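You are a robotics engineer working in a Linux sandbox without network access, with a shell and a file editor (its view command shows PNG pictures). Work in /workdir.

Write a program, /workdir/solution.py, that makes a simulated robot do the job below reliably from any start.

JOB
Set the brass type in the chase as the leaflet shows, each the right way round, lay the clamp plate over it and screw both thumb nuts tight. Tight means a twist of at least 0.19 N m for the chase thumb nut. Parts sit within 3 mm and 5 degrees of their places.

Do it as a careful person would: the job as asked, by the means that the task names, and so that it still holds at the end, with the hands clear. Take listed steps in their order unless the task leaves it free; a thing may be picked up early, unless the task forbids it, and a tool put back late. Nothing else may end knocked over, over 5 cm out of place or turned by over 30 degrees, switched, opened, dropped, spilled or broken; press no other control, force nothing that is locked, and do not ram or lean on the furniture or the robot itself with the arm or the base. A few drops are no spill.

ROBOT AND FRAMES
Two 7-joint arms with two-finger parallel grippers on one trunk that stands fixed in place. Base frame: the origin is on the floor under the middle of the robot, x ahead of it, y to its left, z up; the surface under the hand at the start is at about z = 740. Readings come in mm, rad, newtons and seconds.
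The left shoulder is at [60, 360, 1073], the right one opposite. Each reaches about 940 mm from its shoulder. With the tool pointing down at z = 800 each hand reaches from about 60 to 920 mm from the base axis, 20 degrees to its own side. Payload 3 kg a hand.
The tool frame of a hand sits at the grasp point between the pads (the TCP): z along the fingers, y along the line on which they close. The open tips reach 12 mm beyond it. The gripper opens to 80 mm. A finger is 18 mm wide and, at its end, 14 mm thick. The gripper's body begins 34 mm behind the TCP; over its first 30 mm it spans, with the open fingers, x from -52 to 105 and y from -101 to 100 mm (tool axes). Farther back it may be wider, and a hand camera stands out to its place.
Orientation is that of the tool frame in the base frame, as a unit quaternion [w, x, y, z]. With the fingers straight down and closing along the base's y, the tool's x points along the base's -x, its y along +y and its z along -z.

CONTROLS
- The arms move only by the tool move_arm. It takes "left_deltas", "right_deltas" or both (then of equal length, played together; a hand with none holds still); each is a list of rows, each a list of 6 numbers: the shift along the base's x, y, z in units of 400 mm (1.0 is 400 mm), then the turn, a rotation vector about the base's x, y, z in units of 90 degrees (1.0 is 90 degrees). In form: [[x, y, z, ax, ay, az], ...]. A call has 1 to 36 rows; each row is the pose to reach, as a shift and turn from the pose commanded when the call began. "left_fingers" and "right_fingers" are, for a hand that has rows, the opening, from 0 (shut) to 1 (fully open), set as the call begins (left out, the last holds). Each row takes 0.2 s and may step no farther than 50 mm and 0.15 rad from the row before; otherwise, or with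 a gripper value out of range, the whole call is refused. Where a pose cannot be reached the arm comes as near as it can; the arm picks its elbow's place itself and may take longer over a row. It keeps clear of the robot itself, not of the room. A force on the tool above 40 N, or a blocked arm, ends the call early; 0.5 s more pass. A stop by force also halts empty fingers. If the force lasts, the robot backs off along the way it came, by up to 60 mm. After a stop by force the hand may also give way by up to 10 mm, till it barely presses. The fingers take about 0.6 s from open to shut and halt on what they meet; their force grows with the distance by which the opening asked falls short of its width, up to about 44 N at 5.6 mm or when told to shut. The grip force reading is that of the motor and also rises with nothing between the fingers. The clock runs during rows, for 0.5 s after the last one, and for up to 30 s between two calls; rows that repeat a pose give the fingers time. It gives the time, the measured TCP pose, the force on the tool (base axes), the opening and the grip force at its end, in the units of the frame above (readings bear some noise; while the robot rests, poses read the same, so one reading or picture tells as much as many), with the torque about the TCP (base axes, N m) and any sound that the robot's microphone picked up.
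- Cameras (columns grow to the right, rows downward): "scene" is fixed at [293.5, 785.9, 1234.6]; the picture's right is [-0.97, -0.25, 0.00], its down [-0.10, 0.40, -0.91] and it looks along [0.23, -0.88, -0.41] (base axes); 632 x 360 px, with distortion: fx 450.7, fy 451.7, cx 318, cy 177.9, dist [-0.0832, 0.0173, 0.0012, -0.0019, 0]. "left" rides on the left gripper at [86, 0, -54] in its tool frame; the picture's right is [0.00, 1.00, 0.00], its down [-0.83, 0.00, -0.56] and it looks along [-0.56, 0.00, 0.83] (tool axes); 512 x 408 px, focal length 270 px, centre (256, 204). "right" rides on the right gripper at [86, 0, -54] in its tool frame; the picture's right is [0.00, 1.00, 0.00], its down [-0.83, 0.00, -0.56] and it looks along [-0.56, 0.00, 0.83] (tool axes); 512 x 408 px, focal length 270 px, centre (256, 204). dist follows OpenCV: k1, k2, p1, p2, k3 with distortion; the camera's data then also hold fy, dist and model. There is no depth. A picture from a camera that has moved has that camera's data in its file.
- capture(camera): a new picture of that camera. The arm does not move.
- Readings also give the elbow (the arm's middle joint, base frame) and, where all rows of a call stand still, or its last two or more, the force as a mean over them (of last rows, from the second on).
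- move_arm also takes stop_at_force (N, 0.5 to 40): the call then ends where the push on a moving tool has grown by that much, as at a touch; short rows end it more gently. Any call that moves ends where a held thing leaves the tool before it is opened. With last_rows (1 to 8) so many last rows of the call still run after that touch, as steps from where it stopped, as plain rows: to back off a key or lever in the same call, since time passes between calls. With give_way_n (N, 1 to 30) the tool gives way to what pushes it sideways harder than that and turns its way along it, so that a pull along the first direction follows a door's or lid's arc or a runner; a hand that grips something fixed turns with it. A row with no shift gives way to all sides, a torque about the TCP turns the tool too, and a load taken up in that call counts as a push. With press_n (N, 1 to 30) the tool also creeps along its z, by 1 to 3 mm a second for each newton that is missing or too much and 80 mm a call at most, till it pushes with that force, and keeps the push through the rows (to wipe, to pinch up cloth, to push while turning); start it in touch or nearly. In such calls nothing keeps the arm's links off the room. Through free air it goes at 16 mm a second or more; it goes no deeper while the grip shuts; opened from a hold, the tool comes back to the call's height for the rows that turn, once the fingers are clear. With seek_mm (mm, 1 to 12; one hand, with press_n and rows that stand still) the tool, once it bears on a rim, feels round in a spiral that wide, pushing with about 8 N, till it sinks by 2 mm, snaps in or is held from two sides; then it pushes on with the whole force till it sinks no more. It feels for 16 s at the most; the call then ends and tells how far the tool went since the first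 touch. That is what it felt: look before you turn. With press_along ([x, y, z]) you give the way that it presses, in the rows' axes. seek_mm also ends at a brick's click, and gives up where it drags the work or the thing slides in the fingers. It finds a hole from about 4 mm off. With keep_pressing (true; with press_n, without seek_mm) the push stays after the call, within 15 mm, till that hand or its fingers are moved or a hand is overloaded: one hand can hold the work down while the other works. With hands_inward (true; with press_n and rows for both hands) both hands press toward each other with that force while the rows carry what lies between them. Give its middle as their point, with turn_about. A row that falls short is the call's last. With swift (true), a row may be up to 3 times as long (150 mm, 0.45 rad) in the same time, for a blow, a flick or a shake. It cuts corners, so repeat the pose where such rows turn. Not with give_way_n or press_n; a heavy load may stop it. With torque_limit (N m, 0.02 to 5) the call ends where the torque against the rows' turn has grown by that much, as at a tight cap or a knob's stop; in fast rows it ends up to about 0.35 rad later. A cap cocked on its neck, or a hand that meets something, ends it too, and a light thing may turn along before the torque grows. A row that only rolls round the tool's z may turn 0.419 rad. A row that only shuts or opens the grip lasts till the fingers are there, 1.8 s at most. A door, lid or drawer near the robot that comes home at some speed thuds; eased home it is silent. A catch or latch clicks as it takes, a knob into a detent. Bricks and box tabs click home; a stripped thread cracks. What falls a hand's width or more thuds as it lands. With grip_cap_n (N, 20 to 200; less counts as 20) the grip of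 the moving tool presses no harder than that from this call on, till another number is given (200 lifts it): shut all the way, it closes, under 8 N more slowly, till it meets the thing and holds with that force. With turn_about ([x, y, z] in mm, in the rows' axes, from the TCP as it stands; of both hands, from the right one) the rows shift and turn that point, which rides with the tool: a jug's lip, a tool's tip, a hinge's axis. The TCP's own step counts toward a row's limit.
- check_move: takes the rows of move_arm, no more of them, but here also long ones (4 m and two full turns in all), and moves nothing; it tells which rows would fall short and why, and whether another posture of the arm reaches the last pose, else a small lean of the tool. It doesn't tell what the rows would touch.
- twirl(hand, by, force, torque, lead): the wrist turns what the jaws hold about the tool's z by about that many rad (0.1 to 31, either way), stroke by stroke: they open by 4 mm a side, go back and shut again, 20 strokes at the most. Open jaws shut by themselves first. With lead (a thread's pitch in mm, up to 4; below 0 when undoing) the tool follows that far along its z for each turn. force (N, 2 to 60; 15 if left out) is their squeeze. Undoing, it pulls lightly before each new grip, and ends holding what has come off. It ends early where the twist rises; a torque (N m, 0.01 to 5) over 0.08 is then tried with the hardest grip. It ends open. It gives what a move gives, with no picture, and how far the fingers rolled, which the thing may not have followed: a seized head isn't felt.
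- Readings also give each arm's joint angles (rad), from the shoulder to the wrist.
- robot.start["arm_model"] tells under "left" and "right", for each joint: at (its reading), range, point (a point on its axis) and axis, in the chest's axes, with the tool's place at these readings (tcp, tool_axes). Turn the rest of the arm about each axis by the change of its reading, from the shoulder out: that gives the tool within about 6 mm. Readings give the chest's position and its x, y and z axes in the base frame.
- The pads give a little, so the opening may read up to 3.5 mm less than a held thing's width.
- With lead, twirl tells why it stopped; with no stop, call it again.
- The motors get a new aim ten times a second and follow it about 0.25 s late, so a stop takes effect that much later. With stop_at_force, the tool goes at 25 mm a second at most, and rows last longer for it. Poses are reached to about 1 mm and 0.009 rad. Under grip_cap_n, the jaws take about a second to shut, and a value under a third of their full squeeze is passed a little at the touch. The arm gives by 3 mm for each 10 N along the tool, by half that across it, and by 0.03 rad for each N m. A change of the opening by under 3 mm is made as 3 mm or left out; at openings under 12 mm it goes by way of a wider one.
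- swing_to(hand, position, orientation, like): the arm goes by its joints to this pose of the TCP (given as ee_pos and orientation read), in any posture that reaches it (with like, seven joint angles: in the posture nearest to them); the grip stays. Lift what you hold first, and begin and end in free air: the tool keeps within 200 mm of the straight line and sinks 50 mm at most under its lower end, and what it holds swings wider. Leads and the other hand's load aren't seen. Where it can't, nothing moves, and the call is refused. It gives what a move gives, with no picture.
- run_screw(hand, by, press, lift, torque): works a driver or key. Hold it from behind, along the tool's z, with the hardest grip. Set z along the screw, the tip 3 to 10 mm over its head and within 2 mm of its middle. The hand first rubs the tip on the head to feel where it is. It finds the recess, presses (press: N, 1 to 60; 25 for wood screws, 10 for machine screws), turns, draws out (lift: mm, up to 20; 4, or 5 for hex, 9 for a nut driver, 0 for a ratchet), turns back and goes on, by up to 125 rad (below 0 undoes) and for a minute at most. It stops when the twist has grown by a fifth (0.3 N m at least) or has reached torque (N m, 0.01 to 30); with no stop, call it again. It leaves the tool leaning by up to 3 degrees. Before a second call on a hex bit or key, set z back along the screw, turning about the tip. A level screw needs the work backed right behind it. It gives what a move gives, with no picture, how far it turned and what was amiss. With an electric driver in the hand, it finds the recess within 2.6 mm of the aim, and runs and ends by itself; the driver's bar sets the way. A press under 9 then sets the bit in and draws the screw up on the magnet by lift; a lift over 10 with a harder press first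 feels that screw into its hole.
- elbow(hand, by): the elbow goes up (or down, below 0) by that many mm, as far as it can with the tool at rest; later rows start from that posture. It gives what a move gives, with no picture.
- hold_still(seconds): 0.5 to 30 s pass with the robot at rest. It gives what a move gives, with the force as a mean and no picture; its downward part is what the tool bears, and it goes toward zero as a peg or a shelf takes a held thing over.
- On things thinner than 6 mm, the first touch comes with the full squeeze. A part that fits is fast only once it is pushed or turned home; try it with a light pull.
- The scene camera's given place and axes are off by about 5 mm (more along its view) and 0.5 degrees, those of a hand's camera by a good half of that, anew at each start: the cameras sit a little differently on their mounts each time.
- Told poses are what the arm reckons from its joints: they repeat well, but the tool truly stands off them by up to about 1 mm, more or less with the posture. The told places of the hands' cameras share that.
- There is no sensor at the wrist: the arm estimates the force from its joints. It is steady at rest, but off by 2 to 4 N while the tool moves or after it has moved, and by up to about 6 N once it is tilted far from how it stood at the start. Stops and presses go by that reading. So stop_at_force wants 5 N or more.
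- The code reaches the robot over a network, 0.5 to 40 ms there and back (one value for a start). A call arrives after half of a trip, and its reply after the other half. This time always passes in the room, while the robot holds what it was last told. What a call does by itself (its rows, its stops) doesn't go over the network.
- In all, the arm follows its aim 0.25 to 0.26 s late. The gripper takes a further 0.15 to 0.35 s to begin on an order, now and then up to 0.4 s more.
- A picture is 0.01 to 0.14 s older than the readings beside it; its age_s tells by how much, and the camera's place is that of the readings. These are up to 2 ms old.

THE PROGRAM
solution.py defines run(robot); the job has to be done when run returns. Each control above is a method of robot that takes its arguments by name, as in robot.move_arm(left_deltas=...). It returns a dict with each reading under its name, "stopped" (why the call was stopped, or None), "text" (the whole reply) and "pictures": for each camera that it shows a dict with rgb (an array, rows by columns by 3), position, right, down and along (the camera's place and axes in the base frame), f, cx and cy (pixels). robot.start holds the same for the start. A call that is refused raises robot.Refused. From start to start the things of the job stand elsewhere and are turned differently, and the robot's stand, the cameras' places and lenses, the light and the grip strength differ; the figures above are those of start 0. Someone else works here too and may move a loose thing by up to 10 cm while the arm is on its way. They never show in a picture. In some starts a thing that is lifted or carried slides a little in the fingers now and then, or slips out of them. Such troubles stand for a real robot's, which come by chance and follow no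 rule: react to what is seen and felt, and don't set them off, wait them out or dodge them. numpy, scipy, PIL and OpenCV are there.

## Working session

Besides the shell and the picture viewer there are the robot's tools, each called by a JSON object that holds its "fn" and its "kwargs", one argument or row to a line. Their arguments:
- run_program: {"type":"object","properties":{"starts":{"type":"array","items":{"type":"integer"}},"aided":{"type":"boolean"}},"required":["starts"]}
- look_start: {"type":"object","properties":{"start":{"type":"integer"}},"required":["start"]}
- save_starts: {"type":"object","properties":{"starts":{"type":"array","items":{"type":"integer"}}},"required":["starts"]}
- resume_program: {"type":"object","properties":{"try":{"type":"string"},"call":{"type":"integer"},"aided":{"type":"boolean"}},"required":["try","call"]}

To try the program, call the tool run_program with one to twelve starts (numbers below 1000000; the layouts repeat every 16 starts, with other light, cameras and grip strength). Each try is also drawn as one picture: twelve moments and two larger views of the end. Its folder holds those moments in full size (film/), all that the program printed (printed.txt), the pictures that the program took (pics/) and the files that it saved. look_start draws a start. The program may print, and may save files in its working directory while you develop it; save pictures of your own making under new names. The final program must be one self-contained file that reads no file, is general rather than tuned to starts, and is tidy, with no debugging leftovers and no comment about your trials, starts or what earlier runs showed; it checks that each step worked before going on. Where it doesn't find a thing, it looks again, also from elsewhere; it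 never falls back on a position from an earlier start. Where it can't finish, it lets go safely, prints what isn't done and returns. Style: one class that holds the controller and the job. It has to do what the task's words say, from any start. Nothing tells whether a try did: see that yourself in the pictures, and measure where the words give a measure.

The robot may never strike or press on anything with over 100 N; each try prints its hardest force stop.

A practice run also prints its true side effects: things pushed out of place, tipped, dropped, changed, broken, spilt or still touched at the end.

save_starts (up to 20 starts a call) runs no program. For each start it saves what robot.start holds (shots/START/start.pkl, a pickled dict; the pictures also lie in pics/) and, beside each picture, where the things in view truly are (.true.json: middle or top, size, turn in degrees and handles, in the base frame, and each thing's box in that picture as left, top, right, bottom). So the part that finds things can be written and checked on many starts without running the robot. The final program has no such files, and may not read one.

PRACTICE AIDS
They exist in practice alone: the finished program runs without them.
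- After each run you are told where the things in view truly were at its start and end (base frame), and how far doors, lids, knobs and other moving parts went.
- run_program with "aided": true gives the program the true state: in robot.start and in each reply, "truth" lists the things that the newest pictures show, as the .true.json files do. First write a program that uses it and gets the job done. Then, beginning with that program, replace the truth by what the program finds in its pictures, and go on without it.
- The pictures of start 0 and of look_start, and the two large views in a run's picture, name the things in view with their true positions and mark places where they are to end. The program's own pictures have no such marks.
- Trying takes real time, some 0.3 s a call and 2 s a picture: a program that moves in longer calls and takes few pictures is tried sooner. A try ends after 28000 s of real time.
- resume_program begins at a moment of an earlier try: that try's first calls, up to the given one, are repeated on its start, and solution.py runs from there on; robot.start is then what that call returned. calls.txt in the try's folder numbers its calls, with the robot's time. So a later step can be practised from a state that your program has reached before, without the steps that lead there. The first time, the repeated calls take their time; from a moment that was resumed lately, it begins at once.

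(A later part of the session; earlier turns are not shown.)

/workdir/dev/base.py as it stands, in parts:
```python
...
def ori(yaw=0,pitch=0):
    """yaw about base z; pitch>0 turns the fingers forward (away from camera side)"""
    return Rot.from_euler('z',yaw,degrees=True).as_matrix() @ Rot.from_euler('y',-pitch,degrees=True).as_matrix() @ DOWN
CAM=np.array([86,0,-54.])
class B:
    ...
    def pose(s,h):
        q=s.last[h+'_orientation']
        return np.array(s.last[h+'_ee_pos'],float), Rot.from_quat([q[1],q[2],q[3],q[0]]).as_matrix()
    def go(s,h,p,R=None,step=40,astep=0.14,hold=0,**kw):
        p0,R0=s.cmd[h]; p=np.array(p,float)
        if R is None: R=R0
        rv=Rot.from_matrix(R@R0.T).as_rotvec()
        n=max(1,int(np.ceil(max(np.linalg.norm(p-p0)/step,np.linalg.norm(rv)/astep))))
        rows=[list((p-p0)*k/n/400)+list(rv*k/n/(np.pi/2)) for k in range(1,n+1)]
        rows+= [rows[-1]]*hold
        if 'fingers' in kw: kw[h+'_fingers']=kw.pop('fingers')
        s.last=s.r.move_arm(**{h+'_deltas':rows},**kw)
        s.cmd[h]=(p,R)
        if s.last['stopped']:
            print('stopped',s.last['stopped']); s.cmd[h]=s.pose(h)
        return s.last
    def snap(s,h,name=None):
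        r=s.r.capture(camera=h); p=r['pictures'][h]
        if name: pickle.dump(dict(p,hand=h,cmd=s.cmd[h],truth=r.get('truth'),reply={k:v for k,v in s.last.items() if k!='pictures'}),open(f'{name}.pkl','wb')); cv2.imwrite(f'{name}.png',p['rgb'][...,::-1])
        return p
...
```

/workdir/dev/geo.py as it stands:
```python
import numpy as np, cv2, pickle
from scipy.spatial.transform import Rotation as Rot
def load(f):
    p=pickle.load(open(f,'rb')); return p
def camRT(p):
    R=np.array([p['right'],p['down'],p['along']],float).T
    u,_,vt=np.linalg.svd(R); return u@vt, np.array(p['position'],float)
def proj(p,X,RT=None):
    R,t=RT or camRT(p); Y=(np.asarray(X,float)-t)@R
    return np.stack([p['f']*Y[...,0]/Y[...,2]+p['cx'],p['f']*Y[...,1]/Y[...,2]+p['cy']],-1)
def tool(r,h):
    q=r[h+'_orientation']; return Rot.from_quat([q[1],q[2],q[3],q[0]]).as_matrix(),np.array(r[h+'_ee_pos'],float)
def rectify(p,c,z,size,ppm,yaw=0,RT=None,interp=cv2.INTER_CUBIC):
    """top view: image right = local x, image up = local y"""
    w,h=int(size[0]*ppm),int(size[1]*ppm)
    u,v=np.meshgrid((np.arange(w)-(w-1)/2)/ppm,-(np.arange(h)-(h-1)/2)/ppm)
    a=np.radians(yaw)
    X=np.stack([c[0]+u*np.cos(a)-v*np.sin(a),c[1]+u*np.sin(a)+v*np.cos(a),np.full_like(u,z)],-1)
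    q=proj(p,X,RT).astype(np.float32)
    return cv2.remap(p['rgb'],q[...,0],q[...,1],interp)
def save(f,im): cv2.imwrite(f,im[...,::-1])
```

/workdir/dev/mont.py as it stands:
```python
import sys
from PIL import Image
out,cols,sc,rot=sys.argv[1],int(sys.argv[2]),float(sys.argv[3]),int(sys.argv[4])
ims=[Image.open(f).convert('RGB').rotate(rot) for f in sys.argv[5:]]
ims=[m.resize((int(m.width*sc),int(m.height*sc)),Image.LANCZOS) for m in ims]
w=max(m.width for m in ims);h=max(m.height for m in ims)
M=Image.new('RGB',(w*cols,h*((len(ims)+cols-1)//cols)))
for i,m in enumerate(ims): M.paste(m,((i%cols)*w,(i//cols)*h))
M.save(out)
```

View /tmp/a.png

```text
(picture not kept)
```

```bash
cd /workdir; cat > dev/fitchase2.py <<'E'
import sys; sys.path.insert(0,'dev')
from geo import *
import glob
from scipy.optimize import least_squares
from scipy.sparse import lil_matrix
np.set_printoptions(precision=2,suppress=True,linewidth=200)
G0=dict(zb=8,L=110,W=45,r=1.2,sx=100.7,s0=-42.3,s1=-34.0,zs=8.2,py=15.8,px=55,zw=12.6,wall=5.3,pad0=66.6,pad1=90.4,pady=16,zp=13.7)
keys=list(G0); fixed=('L','W','zb')
def segs(g,cam):
    S=[]
    def rect(x0,x1,y0,y1,z,tag,sign):
        c=[(x0,y0),(x1,y0),(x1,y1),(x0,y1)]
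        for i in range(4):
            a,b=np.array([*c[i],z]),np.array([*c[(i+1)%4],z])
            if tag=='base':
                d=(b-a)/np.linalg.norm(b-a); n=np.cross(d,cam-a); n/=np.linalg.norm(n)
                if n@[d[1],-d[0],0]<0: n=-n
                a=a+n*g['r'];b=b+n*g['r']
            S.append((a,b,tag,sign))
    r=g['r']
    rect(-g['L']+r,g['L']-r,-g['W']+r,g['W']-r,g['zb']-r,'base',1)
    rect(-g['sx'],g['sx'],g['s0'],g['s1'],g['zs'],'stripe',0)
    rect(-g['px'],g['px'],-g['py'],g['py'],g['zw'],'in',-1)
    w=g['wall'];rect(-g['px']-w,g['px']+w,-g['py']-w,g['py']+w,g['zw'],'out',1)
    rect(g['pad0'],g['pad1'],-g['pady'],g['pady'],g['zp'],'pad',1)
    rect(-g['pad1'],-g['pad0'],-g['pady'],g['pady'],g['zp'],'pad',1)
    rect(-g['px'],g['px'],-g['py'],g['py'],g['zb'],'infoot',-1)
    return S
Rc=np.array([[0,1,0],[-1,0,0],[0,0,1.]])
def measure(p,RT,g,C,rad):
    im=cv2.GaussianBlur(p['rgb'].astype(np.float32),(0,0),0.5)
    lum=im@np.float32([.3,.59,.11])
    out=[]
    cam=Rc.T@(RT[1]-C)
    for i,(a,b,tag,sign) in enumerate(segs(g,cam)):
        d=b-a;Ln=np.linalg.norm(d);d=d/Ln;n3=np.array([d[1],-d[0],0])*(sign or 1)
        facing=(cam-a)@n3
        if tag in('in','out','pad','infoot') and facing<35: continue
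        if tag=='base' and facing>-15: continue
        if tag=='stripe' and i==4 and cam[1]>-100 and 0: continue
        if rad>2.5 and tag not in('base','stripe'): continue
        t=np.linspace(2/Ln,1-2/Ln,max(3,int(Ln/(2.5 if Ln>100 else 1))))
        X=a+(b-a)*t[:,None]
        q=proj(p,X@Rc.T+C,RT); q2=proj(p,(X+d*.1)@Rc.T+C,RT); q3=proj(p,(X+n3*.1)@Rc.T+C,RT)
        T=q2-q;T/=np.linalg.norm(T,axis=1)[:,None];N=np.stack([T[:,1],-T[:,0]],1);N*=np.sign(((q3-q)*N).sum(1))[:,None]
        s=np.arange(-rad-1,rad+1.01,.25)
        M=(q[:,None]+N[:,None]*s[None,:,None]).astype(np.float32)
        pr=cv2.remap(lum if tag not in('stripe','base') else im[...,0]-im[...,1] ,M[...,0],M[...,1],cv2.INTER_CUBIC)
        gr=pr[:,4:]-pr[:,:-4]; sm=s[2:-2]
        gr=gr if tag=='infoot' else -gr
        k=gr[:,1:-1].argmax(1)+1;r=np.arange(len(k))
        y0,y1,y2=gr[r,k-1],gr[r,k],gr[r,k+1]
        off=sm[k]+.25*np.clip(.5*(y0-y2)/(y0-2*y1+y2-1e-6),-1,1)
        ok=(y1>4)&(k>1)&(k<gr.shape[1]-2)&(q[:,0]>5)&(q[:,0]<506)&(q[:,1]>5)&(q[:,1]<402)&~((q[:,1]>282)&(abs(q[:,0]-256)>92))
        for j in np.where(ok)[0]: out.append((i,t[j],*(q[j]+N[j]*off[j]),*N[j]))
    return np.array(out)
if __name__=='__main__':
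    F=sorted(glob.glob('runs/004_start1/*_chase*.pkl'))
    P=[load(f) for f in F]; C=np.array([590,100,740.])
    for p in P: p['cx']-=.5;p['cy']-=.5
    g=dict(G0); free=[k for k in keys if k not in fixed]; nf=len(free)
    X=np.zeros((len(P),6))
    def RTof(i,x):
        R,t=camRT(P[i]); return R@Rot.from_rotvec(x[:3]/200).as_matrix(),t+R@x[3:]
    def res(i,x,g,m):
        RT=RTof(i,x)
        S=segs(g,Rc.T@(RT[1]-C));A=np.array([s[0] for s in S]);Bq=np.array([s[1] for s in S]);k=m[:,0].astype(int)
        q=proj(P[i],(A[k]+(Bq[k]-A[k])*m[:,1:2])@Rc.T+C,RT)
        return ((q-m[:,2:4])*m[:,4:6]).sum(1)
    for rad in (7,4,3,2.5,2,1.5,1.5):
        M=[measure(P[i],RTof(i,X[i]),g,C,rad) for i in range(len(P))]
        def f(v):
            gg=dict(g); gg.update(zip(free,v[:nf])); xx=v[nf:].reshape(-1,6)
            r=[res(i,xx[i],gg,M[i]) for i in range(len(P))]
            r.append(xx.ravel()*0.1); r.append((v[:nf]-[G0[k] for k in free])*(0.1 if rad<3 else 30))
            return np.concatenate(r)
        v=np.r_[[g[k] for k in free],X.ravel()]
        for it in range(3):
            r0=f(v); J=np.zeros((len(r0),len(v))); ends=np.cumsum([0]+[len(m) for m in M])
            for j in range(nf):
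                w=v.copy();w[j]+=1e-4;J[:,j]=(f(w)-r0)/1e-4
            for j in range(6):
                w=v.copy();w[nf+j::6]+=1e-4;d=(f(w)-r0)/1e-4
                for i in range(len(P)): J[ends[i]:ends[i+1],nf+6*i+j]=d[ends[i]:ends[i+1]]; J[ends[-1]+6*i+j,nf+6*i+j]=.1
            W=1/np.sqrt(1+(r0/(.4 if rad<3 else 2))**2); W[ends[-1]:]=1
            v=v-np.linalg.solve(J.T@(J*W[:,None]),J.T@(W*r0))
        g.update(zip(free,v[:nf]));X=v[nf:].reshape(-1,6)
        print(rad,len(r0),np.median(abs(r0)),{k:round(float(v),2) for k,v in g.items()})
    print(X)
    pickle.dump((F,[RTof(i,X[i]) for i in range(len(P))],g),open('dev/chasefit.pkl','wb'))
E
time python3 dev/fitchase2.py
```

```text
7 11624 0.3394598930979625 {'zb': 8.0, 'L': 110.0, 'W': 45.0, 'r': 1.55, 'sx': 100.5, 's0': -43.07, 's1': -34.7, 'zs': 8.57, 'py': 15.8, 'px': 55.0, 'zw': 12.6, 'wall': 5.3, 'pad0': 66.6, 'pad1': 90.4, 'pady': 16.0, 'zp': 13.7}
4 11888 0.3470376090348887 {'zb': 8.0, 'L': 110.0, 'W': 45.0, 'r': 1.58, 'sx': 100.47, 's0': -43.23, 's1': -34.86, 'zs': 8.6, 'py': 15.8, 'px': 55.0, 'zw': 12.6, 'wall': 5.3, 'pad0': 66.6, 'pad1': 90.4, 'pady': 16.0, 'zp': 13.7}
3 11915 0.3486768319614901 {'zb': 8.0, 'L': 110.0, 'W': 45.0, 'r': 1.58, 'sx': 100.47, 's0': -43.24, 's1': -34.87, 'zs': 8.6, 'py': 15.8, 'px': 55.0, 'zw': 12.6, 'wall': 5.3, 'pad0': 66.6, 'pad1': 90.4, 'pady': 16.0, 'zp': 13.7}
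2.5 17648 0.1940211385872434 {'zb': 8.0, 'L': 110.0, 'W': 45.0, 'r': 5.11, 'sx': 98.99, 's0': -43.26, 's1': -35.04, 'zs': 8.53, 'py': 14.23, 'px': 53.78, 'zw': 12.33, 'wall': 7.63, 'pad0': 65.59, 'pad1': 90.86, 'pady': 16.72, 'zp': 12.92}
2 17053 0.17732987645224088 {'zb': 8.0, 'L': 110.0, 'W': 45.0, 'r': 5.01, 'sx': 98.83, 's0': -43.5, 's1': -35.26, 'zs': 8.37, 'py': 14.0, 'px': 53.8, 'zw': 12.32, 'wall': 8.2, 'pad0': 65.65, 'pad1': 91.89, 'pady': 16.97, 'zp': 12.87}
1.5 16778 0.17610014903934662 {'zb': 8.0, 'L': 110.0, 'W': 45.0, 'r': 5.0, 'sx': 98.79, 's0': -43.49, 's1': -35.26, 'zs': 8.43, 'py': 14.02, 'px': 53.79, 'zw': 12.32, 'wall': 8.16, 'pad0': 65.63, 'pad1': 91.87, 'pady': 16.97, 'zp': 12.91}
1.5 16914 0.17628060125400546 {'zb': 8.0, 'L': 110.0, 'W': 45.0, 'r': 5.02, 'sx': 98.8, 's0': -43.5, 's1': -35.27, 'zs': 8.39, 'py': 13.99, 'px': 53.79, 'zw': 12.32, 'wall': 8.21, 'pad0': 65.62, 'pad1': 91.89, 'pady': 16.99, 'zp': 12.9}
[[ 0.82  0.61 -0.41 -1.72  0.79  2.24]
 [ 0.54  0.01 -0.63 -2.31  0.97 -1.26]
 [ 0.29  0.12 -0.49  0.    0.7  -1.38]
 [-2.45  0.52 -0.7  -1.33 -2.34  1.14]
 [-1.91  0.99 -0.57 -2.06 -1.89  0.36]
 [-2.03  0.11 -0.72 -0.36 -2.06  0.33]
 [-0.39 -1.39 -1.31  1.22 -0.34  0.43]
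 [ 0.25  0.76 -0.57 -0.38 -0.93 -2.52]
 [ 1.86  0.56 -1.19 -0.1   1.22 -1.58]
 [-0.75  0.51 -0.48 -0.53  2.74 -1.34]
 [-2.1   0.34 -0.73 -1.3  -2.82  1.54]
 [-0.46  2.2  -0.14 -4.07 -0.38  0.46]
 [-0.64  1.15 -0.26 -3.01 -1.29 -2.39]
 [ 1.04  0.65 -0.02 -2.75  0.75 -1.32]
 [-1.14  1.56 -0.49 -3.49  2.23 -1.02]
 [-4.03 -1.35  1.05 -1.84 -3.29  4.61]
 [-4.47 -1.28  1.31 -1.89 -3.68  4.54]
 [19.48 -2.1   0.95 -3.79 23.3  -1.47]
 [-1.23 -2.62  0.84  0.11 -1.66  2.59]
 [-1.94 -1.2   1.24 -2.03 -2.34  2.88]
 [ 1.68  0.92  1.71 -5.7   1.34  2.29]
 [ 1.06 -0.51  1.89 -3.41  1.21  0.59]
 [ 0.84 -0.06  2.3  -3.32  1.43 -1.67]
 [ 1.59  0.97  3.02 -4.58  2.33 -0.42]
 [ 1.67  5.51  1.81 -9.23  2.94 -1.53]
 [-1.17 -2.15  1.12 -0.38 -2.06  2.98]
 [-2.24 -0.02  2.25 -3.82 -3.56  2.55]
 [ 3.16 -2.88 -0.11 -1.87  3.19 -0.44]
 [ 4.74 -2.78  0.22 -2.26  3.89  0.46]
 [-0.34 -0.41  1.48 -4.92  1.13  4.17]]
real	0m4.696s
user	0m6.811s
sys	0m0.237s
```

```bash
cd /workdir; python3 - <<'E'
s=open('dev/fitchase2.py').read()
s=s.replace("r.append(xx.ravel()*0.1);","r.append((xx-HE).ravel()*PW);")
s=s.replace("J[ends[-1]+6*i+j,nf+6*i+j]=.1","J[ends[-1]+6*i+j,nf+6*i+j]=PW")
s=s.replace("    for rad in (7,4,3,2.5,2,1.5,1.5):\n","    HE=np.zeros_like(X)\n    for rad,PW in ((7,2),(5,5),(4,5),(3,5),(2.5,5),(2.5,5),(2.5,5),(2,5),(1.5,5),(1.5,3),(1.5,3)):\n        HE[:15]=np.median(X[:15],0);HE[15:]=np.median(X[15:],0)\n")
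s=s.replace("if rad>2.5 and tag not in('base','stripe')","if rad>4 and tag not in('base','stripe')")
s=s.replace("    print(X)\n","""    print(X)
    for i in range(0,15):
        r=res(i,X[i],g,M[i]); print(i,' '.join(f'{k}:{np.median(r[M[i][:,0]==k]):.2f}' for k in np.unique(M[i][:,0]).astype(int)))
""")
open('dev/fitchase2.py','w').write(s)
E
python3 dev/fitchase2.py | tail -48
```

```text
1.5 16884 0.1439631309870235 {'zb': 8.0, 'L': 110.0, 'W': 45.0, 'r': 1.06, 'sx': 100.37, 's0': -42.26, 's1': -33.99, 'zs': 8.3, 'py': 15.69, 'px': 54.82, 'zw': 12.6, 'wall': 5.26, 'pad0': 66.4, 'pad1': 90.06, 'pady': 15.81, 'zp': 13.66}
1.5 16900 0.13487462129672695 {'zb': 8.0, 'L': 110.0, 'W': 45.0, 'r': 1.23, 'sx': 100.33, 's0': -42.23, 's1': -33.97, 'zs': 8.2, 'py': 15.66, 'px': 54.76, 'zw': 12.57, 'wall': 5.29, 'pad0': 66.37, 'pad1': 90.02, 'pady': 15.81, 'zp': 13.59}
1.5 16906 0.1342604525835325 {'zb': 8.0, 'L': 110.0, 'W': 45.0, 'r': 1.37, 'sx': 100.3, 's0': -42.22, 's1': -33.96, 'zs': 8.14, 'py': 15.63, 'px': 54.72, 'zw': 12.56, 'wall': 5.33, 'pad0': 66.34, 'pad1': 89.99, 'pady': 15.82, 'zp': 13.55}
[[-1.22  0.22 -0.51 -1.29  0.71 -0.68]
 [-1.13  0.36 -0.59 -1.08  0.75 -0.42]
 [-1.11 -0.07 -0.59 -1.33  0.75 -0.58]
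 [-1.05  0.38 -0.71 -1.19  0.25 -0.71]
 [-0.98  0.48 -0.59 -1.03  0.14 -0.59]
 [-0.96  0.29 -0.75 -1.07  0.09 -0.68]
 [-0.83  0.2  -0.84 -1.24  0.26 -0.86]
 [-0.38  0.29 -0.69 -1.14  0.19 -0.74]
 [-0.61  0.22 -0.74 -1.15  0.31 -0.99]
 [-1.05  0.07 -0.5  -1.34  0.73 -0.49]
 [-0.77  0.25 -0.72 -1.19  0.17 -0.97]
 [-0.83  0.39 -0.66 -1.44  0.27 -0.89]
 [-0.86  0.43 -0.69 -1.16  0.15 -0.81]
 [-0.87  0.37 -0.59 -1.2   0.28 -0.9 ]
 [-1.14  0.29 -0.61 -1.22  0.61 -0.37]
 [-0.64 -1.55  1.15 -1.63  1.88  1.97]
 [-0.61 -1.55  1.17 -1.59  1.88  1.93]
 [-0.71 -1.78  1.14 -1.4   2.04  1.68]
 [-0.07 -1.62  1.03 -1.5   1.24  1.3 ]
 [-0.14 -1.55  1.14 -1.53  1.12  1.34]
 [-0.08 -1.67  1.05 -1.55  1.23  1.13]
 [-0.17 -1.69  0.97 -1.66  1.62  1.59]
 [-0.2  -2.1   0.78 -2.13  1.57  1.52]
 [-0.11 -2.14  0.76 -2.36  1.54  1.96]
 [-0.58 -2.15  1.07 -2.08  2.48  1.97]
 [-0.03 -1.55  1.15 -1.53  1.3   1.12]
 [ 0.19 -1.53  0.93 -1.61  1.06  0.88]
 [ 0.41 -1.74  0.83 -1.87  0.96  0.99]
 [ 0.49 -1.84  0.89 -1.9   0.83  0.79]
 [-0.29 -1.83  1.24 -1.83  1.49  1.39]]
0 0:-0.22 1:-0.15 2:0.19 3:-0.05 4:0.02 5:0.14 6:-0.02 7:-0.06 9:-0.41 11:-0.07 19:0.18 21:0.21 25:-0.25 27:-0.28
1 0:-0.16 2:-0.03 3:0.00 4:0.00 6:0.05 7:-0.02 9:-0.19 19:0.09 25:0.16
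2 0:-0.03 1:-0.08 2:0.17 4:0.07 5:0.10 6:0.02 11:0.04 21:0.14 27:-0.09
3 1:-0.16 2:0.22 3:-0.06 4:-0.07 5:-0.01 6:0.03 7:0.13 9:-0.19 10:0.01 11:-0.09 12:0.12 16:0.21 19:-0.06 20:0.25 21:-0.07 25:-0.05 26:0.24 27:0.04
4 2:0.15 3:-0.02 4:-0.05 6:0.06 7:-0.01 9:-0.04 10:0.17 12:0.23 19:-0.01 20:-0.01 25:0.09 26:-0.02
5 1:-0.07 2:0.15 4:0.01 5:0.20 6:0.04 10:0.13 11:0.01 12:0.17 16:-0.13 21:-0.10 26:0.04 27:0.12
6 1:-0.06 2:0.11 3:-0.00 4:0.07 5:0.31 6:0.03 7:-0.06 10:-0.07 11:-0.12 12:0.03 16:-0.04 20:-0.05 21:-0.07 26:0.18 27:0.20
7 0:0.13 2:0.03 3:-0.02 4:0.01 5:0.01 6:0.01 7:0.02 11:-0.14 13:-0.07 17:0.06 21:0.20 27:0.09
8 0:-0.10 2:0.08 3:-0.08 4:0.06 6:-0.01 7:-0.07 11:0.15 21:-0.08 27:-0.13
9 0:-0.12 1:-0.05 2:-0.05 4:0.05 5:-0.15 6:0.05 11:-0.01 21:-0.10 27:0.13
10 1:-0.04 2:0.11 3:-0.06 4:-0.01 5:-0.09 6:-0.04 7:0.01 9:-0.03 10:-0.09 11:0.07 12:0.06 16:0.00 19:-0.02 20:0.24 21:-0.01 25:-0.31 26:0.14 27:-0.30
11 1:-0.02 2:0.21 3:-0.06 4:0.04 5:-0.30 6:-0.07 7:-0.06 9:-0.12 10:-0.07 12:0.01 16:-0.06 19:-0.08 20:-0.05 25:0.16 26:0.23
12 0:0.03 1:0.26 2:-0.02 4:-0.06 5:-0.32 6:-0.04 7:0.25 9:0.15 15:0.00 19:-0.04 23:-0.06 25:0.37
13 0:-0.15 1:0.07 2:0.01 4:0.01 5:-0.42 6:-0.02 9:0.11 19:0.09 25:-0.10
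14 0:0.05 2:0.02 3:-0.04 4:-0.06 6:-0.08 7:-0.14 9:0.10 19:0.00 25:-0.05
```

```bash
cd /workdir; python3 - <<'E'
s=open('dev/base.py').read()
s=s.replace("""        if s.last['stopped']:
            print('stopped',s.last['stopped']); s.cmd[h]=s.pose(h)""","""        if s.last['stopped'] or 'out of reach' in s.last['text']:
            print('stopped',s.last['stopped'],[l for l in s.last['text'].split('\\n') if 'reach' in l]); s.cmd[h]=s.pose(h)""")
s+='''    def cam_at(s,h,c,yaw,pitch,name):
        R=ori(yaw,pitch); s.go(h,np.array(c,float)-R@CAM,R,hold=3); return s.snap(h,name)
'''
open('dev/base.py','w').write(s)
E
cat dev/base.py > solution.py; cat >> solution.py <<'E'
def run(robot):
    b=B(robot)
    b.go('left',[450,420,1050],ori())
    b.cam_at('right',[380,-200,1070],0,-20,'sv_r0')
    b.cam_at('right',[620,-230,1060],0,-12,'sv_r1')
    b.cam_at('right',[560,20,1080],0,0,'sv_r2')
    b.cam_at('right',[640,0,1000],0,20,'sv_r3')
    b.go('right',[450,-380,1050],ori())
    b.cam_at('left',[380,270,1070],0,-20,'sv_l0')
    b.cam_at('left',[620,300,1060],0,-12,'sv_l1')
    b.cam_at('left',[560,100,1080],0,0,'sv_l2')
E
```

```text
(no output)
```

{"fn": "run_program", "kwargs": {
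  "starts": [0,1,2,3,4,5,6,7],
  "aided": true
}}

```text
start 0: the program ran to its end; ended at 22 s after 16 calls; force stops 0; side effects: none; picture: runs/005_start0/film.png
truly, at the start (base frame, mm): sprig die middle [535.0, -47.0, 752.0], turned 94.0 degrees; letter t type middle [629.0, 252.0, 752.0], turned -142.0 degrees; letter e type middle [452.0, -150.0, 752.0], turned -65.0 degrees; letter a type middle [556.0, 36.0, 752.0], turned -107.0 degrees; tea character type middle [731.0, 218.0, 752.0], turned 114.0 degrees; clamp plate middle [760.0, -10.0, 761.0], turned -90.0 degrees; chase thumb nut middle [746.0, -208.0, 745.0], turned 60.0 degrees; chase thumb nut middle [749.0, -289.0, 745.0], turned 138.0 degrees; letter n type middle [600.0, -230.0, 752.0], turned -94.0 degrees; letter s type middle [600.0, 130.0, 752.0], turned -76.0 degrees; type chase middle [640.0, -50.0, 754.0], turned -90.0 degrees; leaflet middle [930.0, -171.0, 873.0], turned -95.0 degrees
truly, at the end (base frame, mm): sprig die middle [535.0, -47.0, 752.0], turned 94.0 degrees; letter t type middle [629.0, 252.0, 752.0], turned -142.0 degrees; letter e type middle [452.0, -150.0, 752.0], turned -65.0 degrees; letter a type middle [556.0, 36.0, 752.0], turned -107.0 degrees; tea character type middle [731.0, 218.0, 752.0], turned 114.0 degrees; clamp plate middle [760.0, -10.0, 761.0], turned -90.0 degrees; chase thumb nut middle [746.0, -208.0, 745.0], turned 60.0 degrees; chase thumb nut middle [749.0, -289.0, 745.0], turned 138.0 degrees; letter s type middle [600.0, 130.0, 752.0], turned -76.0 degrees; type chase middle [640.0, -50.0, 754.0], turned -90.0 degrees; letter n type middle [600.0, -230.0, 752.0], turned -94.0 degrees; leaflet middle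 [930.0, -171.0, 873.0], turned -95.0 degrees

start 1: the program ran to its end; ended at 21 s after 16 calls; force stops 0; side effects: none; picture: runs/005_start1/film.png
truly, at the start (base frame, mm): sprig die middle [587.0, -245.0, 752.0], turned -54.0 degrees; letter t type middle [540.0, 386.0, 752.0], turned -71.0 degrees; letter e type middle [338.0, -56.0, 752.0], turned 95.0 degrees; letter a type middle [616.0, 259.0, 752.0], turned 53.0 degrees; tea character type middle [744.0, 397.0, 752.0], turned 116.0 degrees; clamp plate middle [710.0, 140.0, 761.0], turned -90.0 degrees; chase thumb nut middle [619.0, -52.0, 745.0], turned 160.0 degrees; chase thumb nut middle [616.0, -117.0, 745.0], turned -127.0 degrees; letter n type middle [550.0, -80.0, 752.0], turned -94.0 degrees; letter s type middle [550.0, 280.0, 752.0], turned -76.0 degrees; type chase middle [590.0, 100.0, 754.0], turned -90.0 degrees
truly, at the end (base frame, mm): sprig die middle [587.0, -245.0, 752.0], turned -54.0 degrees; letter t type middle [540.0, 386.0, 752.0], turned -71.0 degrees; letter e type middle [338.0, -56.0, 752.0], turned 95.0 degrees; letter a type middle [616.0, 259.0, 752.0], turned 53.0 degrees; tea character type middle [744.0, 397.0, 752.0], turned 116.0 degrees; clamp plate middle [710.0, 140.0, 761.0], turned -90.0 degrees; chase thumb nut middle [619.0, -52.0, 745.0], turned 160.0 degrees; chase thumb nut middle [616.0, -117.0, 745.0], turned -127.0 degrees; type chase middle [590.0, 100.0, 754.0], turned -90.0 degrees; letter n type middle [550.0, -80.0, 752.0], turned -94.0 degrees; letter s type middle [550.0, 280.0, 752.0], turned -76.0 degrees; leaflet middle [941.0, 153.0, 873.0], turned -99.0 degrees

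start 2: the program ran to its end; ended at 20 s after 16 calls; force stops 0; side effects: none; picture: runs/005_start2/film.png
truly, at the start (base frame, mm): sprig die middle [501.0, 111.0, 752.0], turned 163.0 degrees; letter t type middle [415.0, 164.0, 752.0], turned 104.0 degrees; letter e type middle [446.0, -140.0, 752.0], turned -99.0 degrees; letter a type middle [671.0, 210.0, 752.0], turned -150.0 degrees; tea character type middle [587.0, 358.0, 752.0], turned -34.0 degrees; clamp plate middle [710.0, 40.0, 761.0], turned -90.0 degrees; chase thumb nut middle [651.0, -157.0, 745.0], turned 82.0 degrees; chase thumb nut middle [697.0, -233.0, 745.0], turned -80.0 degrees; letter s type middle [550.0, 180.0, 752.0], turned -76.0 degrees; letter n type middle [550.0, -180.0, 752.0], turned -94.0 degrees; type chase middle [590.0, 0.0, 754.0], turned -90.0 degrees
truly, at the end (base frame, mm): sprig die middle [501.0, 111.0, 752.0], turned 163.0 degrees; letter t type middle [415.0, 164.0, 752.0], turned 104.0 degrees; letter e type middle [446.0, -140.0, 752.0], turned -99.0 degrees; letter a type middle [671.0, 210.0, 752.0], turned -150.0 degrees; tea character type middle [587.0, 358.0, 752.0], turned -34.0 degrees; clamp plate middle [710.0, 40.0, 761.0], turned -90.0 degrees; chase thumb nut middle [651.0, -157.0, 745.0], turned 82.0 degrees; chase thumb nut middle [697.0, -233.0, 745.0], turned -80.0 degrees; letter s type middle [550.0, 180.0, 752.0], turned -76.0 degrees; leaflet middle [872.0, 56.0, 873.0], turned -90.0 degrees; type chase middle [590.0, 0.0, 754.0], turned -90.0 degrees; letter n type middle [550.0, -180.0, 752.0], turned -94.0 degrees

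start 3: the program ran to its end; ended at 21 s after 16 calls; force stops 0; side effects: none; picture: runs/005_start3/film.png
truly, at the start (base frame, mm): sprig die middle [764.0, -101.0, 752.0], turned -56.0 degrees; letter t type middle [627.0, 433.0, 752.0], turned -156.0 degrees; letter e type middle [515.0, -55.0, 752.0], turned -26.0 degrees; letter a type middle [752.0, 331.0, 752.0], turned -68.0 degrees; tea character type middle [640.0, 369.0, 752.0], turned -178.0 degrees; clamp plate middle [760.0, 140.0, 761.0], turned -90.0 degrees; chase thumb nut middle [737.0, 22.0, 745.0], turned 92.0 degrees; chase thumb nut middle [552.0, -107.0, 745.0], turned 163.0 degrees; letter s type middle [600.0, 280.0, 752.0], turned -76.0 degrees; letter n type middle [600.0, -80.0, 752.0], turned -94.0 degrees; type chase middle [640.0, 100.0, 754.0], turned -90.0 degrees; leaflet middle [916.0, 145.0, 873.0], turned -95.0 degrees
truly, at the end (base frame, mm): sprig die middle [764.0, -101.0, 752.0], turned -56.0 degrees; letter t type middle [627.0, 433.0, 752.0], turned -156.0 degrees; letter e type middle [515.0, -55.0, 752.0], turned -26.0 degrees; letter a type middle [752.0, 331.0, 752.0], turned -68.0 degrees; tea character type middle [640.0, 369.0, 752.0], turned -178.0 degrees; clamp plate middle [760.0, 140.0, 761.0], turned -90.0 degrees; chase thumb nut middle [737.0, 22.0, 745.0], turned 92.0 degrees; chase thumb nut middle [552.0, -107.0, 745.0], turned 163.0 degrees; type chase middle [640.0, 100.0, 754.0], turned -90.0 degrees; letter n type middle [600.0, -80.0, 752.0], turned -94.0 degrees; letter s type middle [600.0, 280.0, 752.0], turned -76.0 degrees; leaflet middle [916.0, 145.0, 873.0], turned -95.0 degrees

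start 4: the program ran to its end; ended at 20 s after 16 calls; force stops 0; side effects: none; picture: runs/005_start4/film.png
truly, at the start (base frame, mm): sprig die middle [520.0, 110.0, 752.0], turned -118.0 degrees; letter t type middle [652.0, 452.0, 752.0], turned -104.0 degrees; letter e type middle [439.0, -28.0, 752.0], turned 152.0 degrees; letter a type middle [695.0, 318.0, 752.0], turned -76.0 degrees; tea character type middle [683.0, 391.0, 752.0], turned -1.0 degrees; clamp plate middle [760.0, 140.0, 761.0], turned -90.0 degrees; chase thumb nut middle [753.0, 12.0, 745.0], turned 22.0 degrees; chase thumb nut middle [708.0, -143.0, 745.0], turned 94.0 degrees; letter n type middle [600.0, -80.0, 752.0], turned -94.0 degrees; letter s type middle [600.0, 280.0, 752.0], turned -76.0 degrees; type chase middle [640.0, 100.0, 754.0], turned -90.0 degrees
truly, at the end (base frame, mm): sprig die middle [520.0, 110.0, 752.0], turned -118.0 degrees; letter t type middle [652.0, 452.0, 752.0], turned -104.0 degrees; letter e type middle [439.0, -28.0, 752.0], turned 152.0 degrees; letter a type middle [695.0, 318.0, 752.0], turned -76.0 degrees; tea character type middle [683.0, 391.0, 752.0], turned -1.0 degrees; clamp plate middle [760.0, 140.0, 761.0], turned -90.0 degrees; chase thumb nut middle [753.0, 12.0, 745.0], turned 22.0 degrees; chase thumb nut middle [708.0, -143.0, 745.0], turned 94.0 degrees; type chase middle [640.0, 100.0, 754.0], turned -90.0 degrees; letter n type middle [600.0, -80.0, 752.0], turned -94.0 degrees; letter s type middle [600.0, 280.0, 752.0], turned -76.0 degrees; leaflet middle [949.0, 123.0, 873.0], turned -84.0 degrees

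start 5: the program ran to its end; ended at 21 s after 16 calls; force stops 0; side effects: none; picture: runs/005_start5/film.png
truly, at the start (base frame, mm): sprig die middle [783.0, -159.0, 752.0], turned 15.0 degrees; letter t type middle [512.0, 333.0, 752.0], turned 8.0 degrees; letter e type middle [486.0, -116.0, 752.0], turned -14.0 degrees; letter a type middle [780.0, 281.0, 752.0], turned 160.0 degrees; tea character type middle [671.0, 456.0, 752.0], turned 24.0 degrees; clamp plate middle [810.0, 140.0, 761.0], turned -90.0 degrees; chase thumb nut middle [868.0, 20.0, 745.0], turned -129.0 degrees; chase thumb nut middle [638.0, -239.0, 745.0], turned -35.0 degrees; letter n type middle [650.0, -80.0, 752.0], turned -94.0 degrees; letter s type middle [650.0, 280.0, 752.0], turned -76.0 degrees; type chase middle [690.0, 100.0, 754.0], turned -90.0 degrees
truly, at the end (base frame, mm): sprig die middle [783.0, -159.0, 752.0], turned 15.0 degrees; letter t type middle [512.0, 333.0, 752.0], turned 8.0 degrees; letter e type middle [486.0, -116.0, 752.0], turned -14.0 degrees; letter a type middle [780.0, 281.0, 752.0], turned 160.0 degrees; tea character type middle [671.0, 456.0, 752.0], turned 24.0 degrees; clamp plate middle [810.0, 140.0, 761.0], turned -90.0 degrees; chase thumb nut middle [868.0, 20.0, 745.0], turned -129.0 degrees; chase thumb nut middle [638.0, -239.0, 745.0], turned -35.0 degrees; type chase middle [690.0, 100.0, 754.0], turned -90.0 degrees; letter s type middle [650.0, 280.0, 752.0], turned -76.0 degrees; letter n type middle [650.0, -80.0, 752.0], turned -94.0 degrees; leaflet middle [1034.0, 40.0, 873.0], turned -80.0 degrees

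start 6: the program ran to its end; ended at 22 s after 16 calls; force stops 0; side effects: none; picture: runs/005_start6/film.png
truly, at the start (base frame, mm): sprig die middle [557.0, 16.0, 752.0], turned -67.0 degrees; letter t type middle [571.0, 295.0, 752.0], turned -135.0 degrees; letter e type middle [468.0, -235.0, 752.0], turned 86.0 degrees; letter a type middle [747.0, 220.0, 752.0], turned 76.0 degrees; tea character type middle [646.0, 202.0, 752.0], turned -3.0 degrees; clamp plate middle [760.0, 90.0, 761.0], turned -90.0 degrees; chase thumb nut middle [732.0, -125.0, 745.0], turned -121.0 degrees; chase thumb nut middle [668.0, -117.0, 745.0], turned 167.0 degrees; letter s type middle [600.0, 230.0, 752.0], turned -76.0 degrees; letter n type middle [600.0, -130.0, 752.0], turned -94.0 degrees; type chase middle [640.0, 50.0, 754.0], turned -90.0 degrees
truly, at the end (base frame, mm): sprig die middle [557.0, 16.0, 752.0], turned -67.0 degrees; letter t type middle [571.0, 295.0, 752.0], turned -135.0 degrees; letter e type middle [468.0, -235.0, 752.0], turned 86.0 degrees; letter a type middle [747.0, 220.0, 752.0], turned 76.0 degrees; tea character type middle [646.0, 202.0, 752.0], turned -3.0 degrees; clamp plate middle [760.0, 90.0, 761.0], turned -90.0 degrees; chase thumb nut middle [732.0, -125.0, 745.0], turned -121.0 degrees; chase thumb nut middle [668.0, -117.0, 745.0], turned 167.0 degrees; type chase middle [640.0, 50.0, 754.0], turned -90.0 degrees; letter s type middle [600.0, 230.0, 752.0], turned -76.0 degrees; letter n type middle [600.0, -130.0, 752.0], turned -94.0 degrees; leaflet middle [980.0, 37.0, 873.0], turned -103.0 degrees

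start 7: the program ran to its end; ended at 21 s after 16 calls; force stops 0; side effects: none; picture: runs/005_start7/film.png
truly, at the start (base frame, mm): sprig die middle [706.0, -135.0, 752.0], turned -15.0 degrees; letter t type middle [467.0, 211.0, 752.0], turned -19.0 degrees; letter e type middle [605.0, -100.0, 752.0], turned 17.0 degrees; letter a type middle [618.0, 201.0, 752.0], turned 61.0 degrees; tea character type middle [577.0, 319.0, 752.0], turned 167.0 degrees; clamp plate middle [710.0, 90.0, 761.0], turned -90.0 degrees; chase thumb nut middle [719.0, -50.0, 745.0], turned 132.0 degrees; chase thumb nut middle [634.0, -202.0, 745.0], turned 82.0 degrees; letter s type middle [550.0, 230.0, 752.0], turned -76.0 degrees; letter n type middle [550.0, -130.0, 752.0], turned -94.0 degrees; type chase middle [590.0, 50.0, 754.0], turned -90.0 degrees; leaflet middle [902.0, 110.0, 873.0], turned -84.0 degrees
truly, at the end (base frame, mm): sprig die middle [706.0, -135.0, 752.0], turned -15.0 degrees; letter t type middle [467.0, 211.0, 752.0], turned -19.0 degrees; letter e type middle [605.0, -100.0, 752.0], turned 17.0 degrees; letter a type middle [618.0, 201.0, 752.0], turned 61.0 degrees; tea character type middle [577.0, 319.0, 752.0], turned 167.0 degrees; clamp plate middle [710.0, 90.0, 761.0], turned -90.0 degrees; chase thumb nut middle [719.0, -50.0, 745.0], turned 132.0 degrees; chase thumb nut middle [634.0, -202.0, 745.0], turned 82.0 degrees; type chase middle [590.0, 50.0, 754.0], turned -90.0 degrees; letter s type middle [550.0, 230.0, 752.0], turned -76.0 degrees; leaflet middle [902.0, 110.0, 873.0], turned -84.0 degrees; letter n type middle [550.0, -130.0, 752.0], turned -94.0 degrees
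```

```bash
cd /workdir; cat runs/005_start*/printed.txt; cd runs; python3 ../dev/mont.py /tmp/a.png 4 0.8 180 005_start3/sv_l{0,1}.png 005_start3/sv_r{1,0}.png 005_start5/sv_l{1,2}.png 005_start5/sv_r{3,1}.png 005_start2/sv_l{1,2}.png 005_start2/sv_r{3,1}.png
```

```text
(no output)
```

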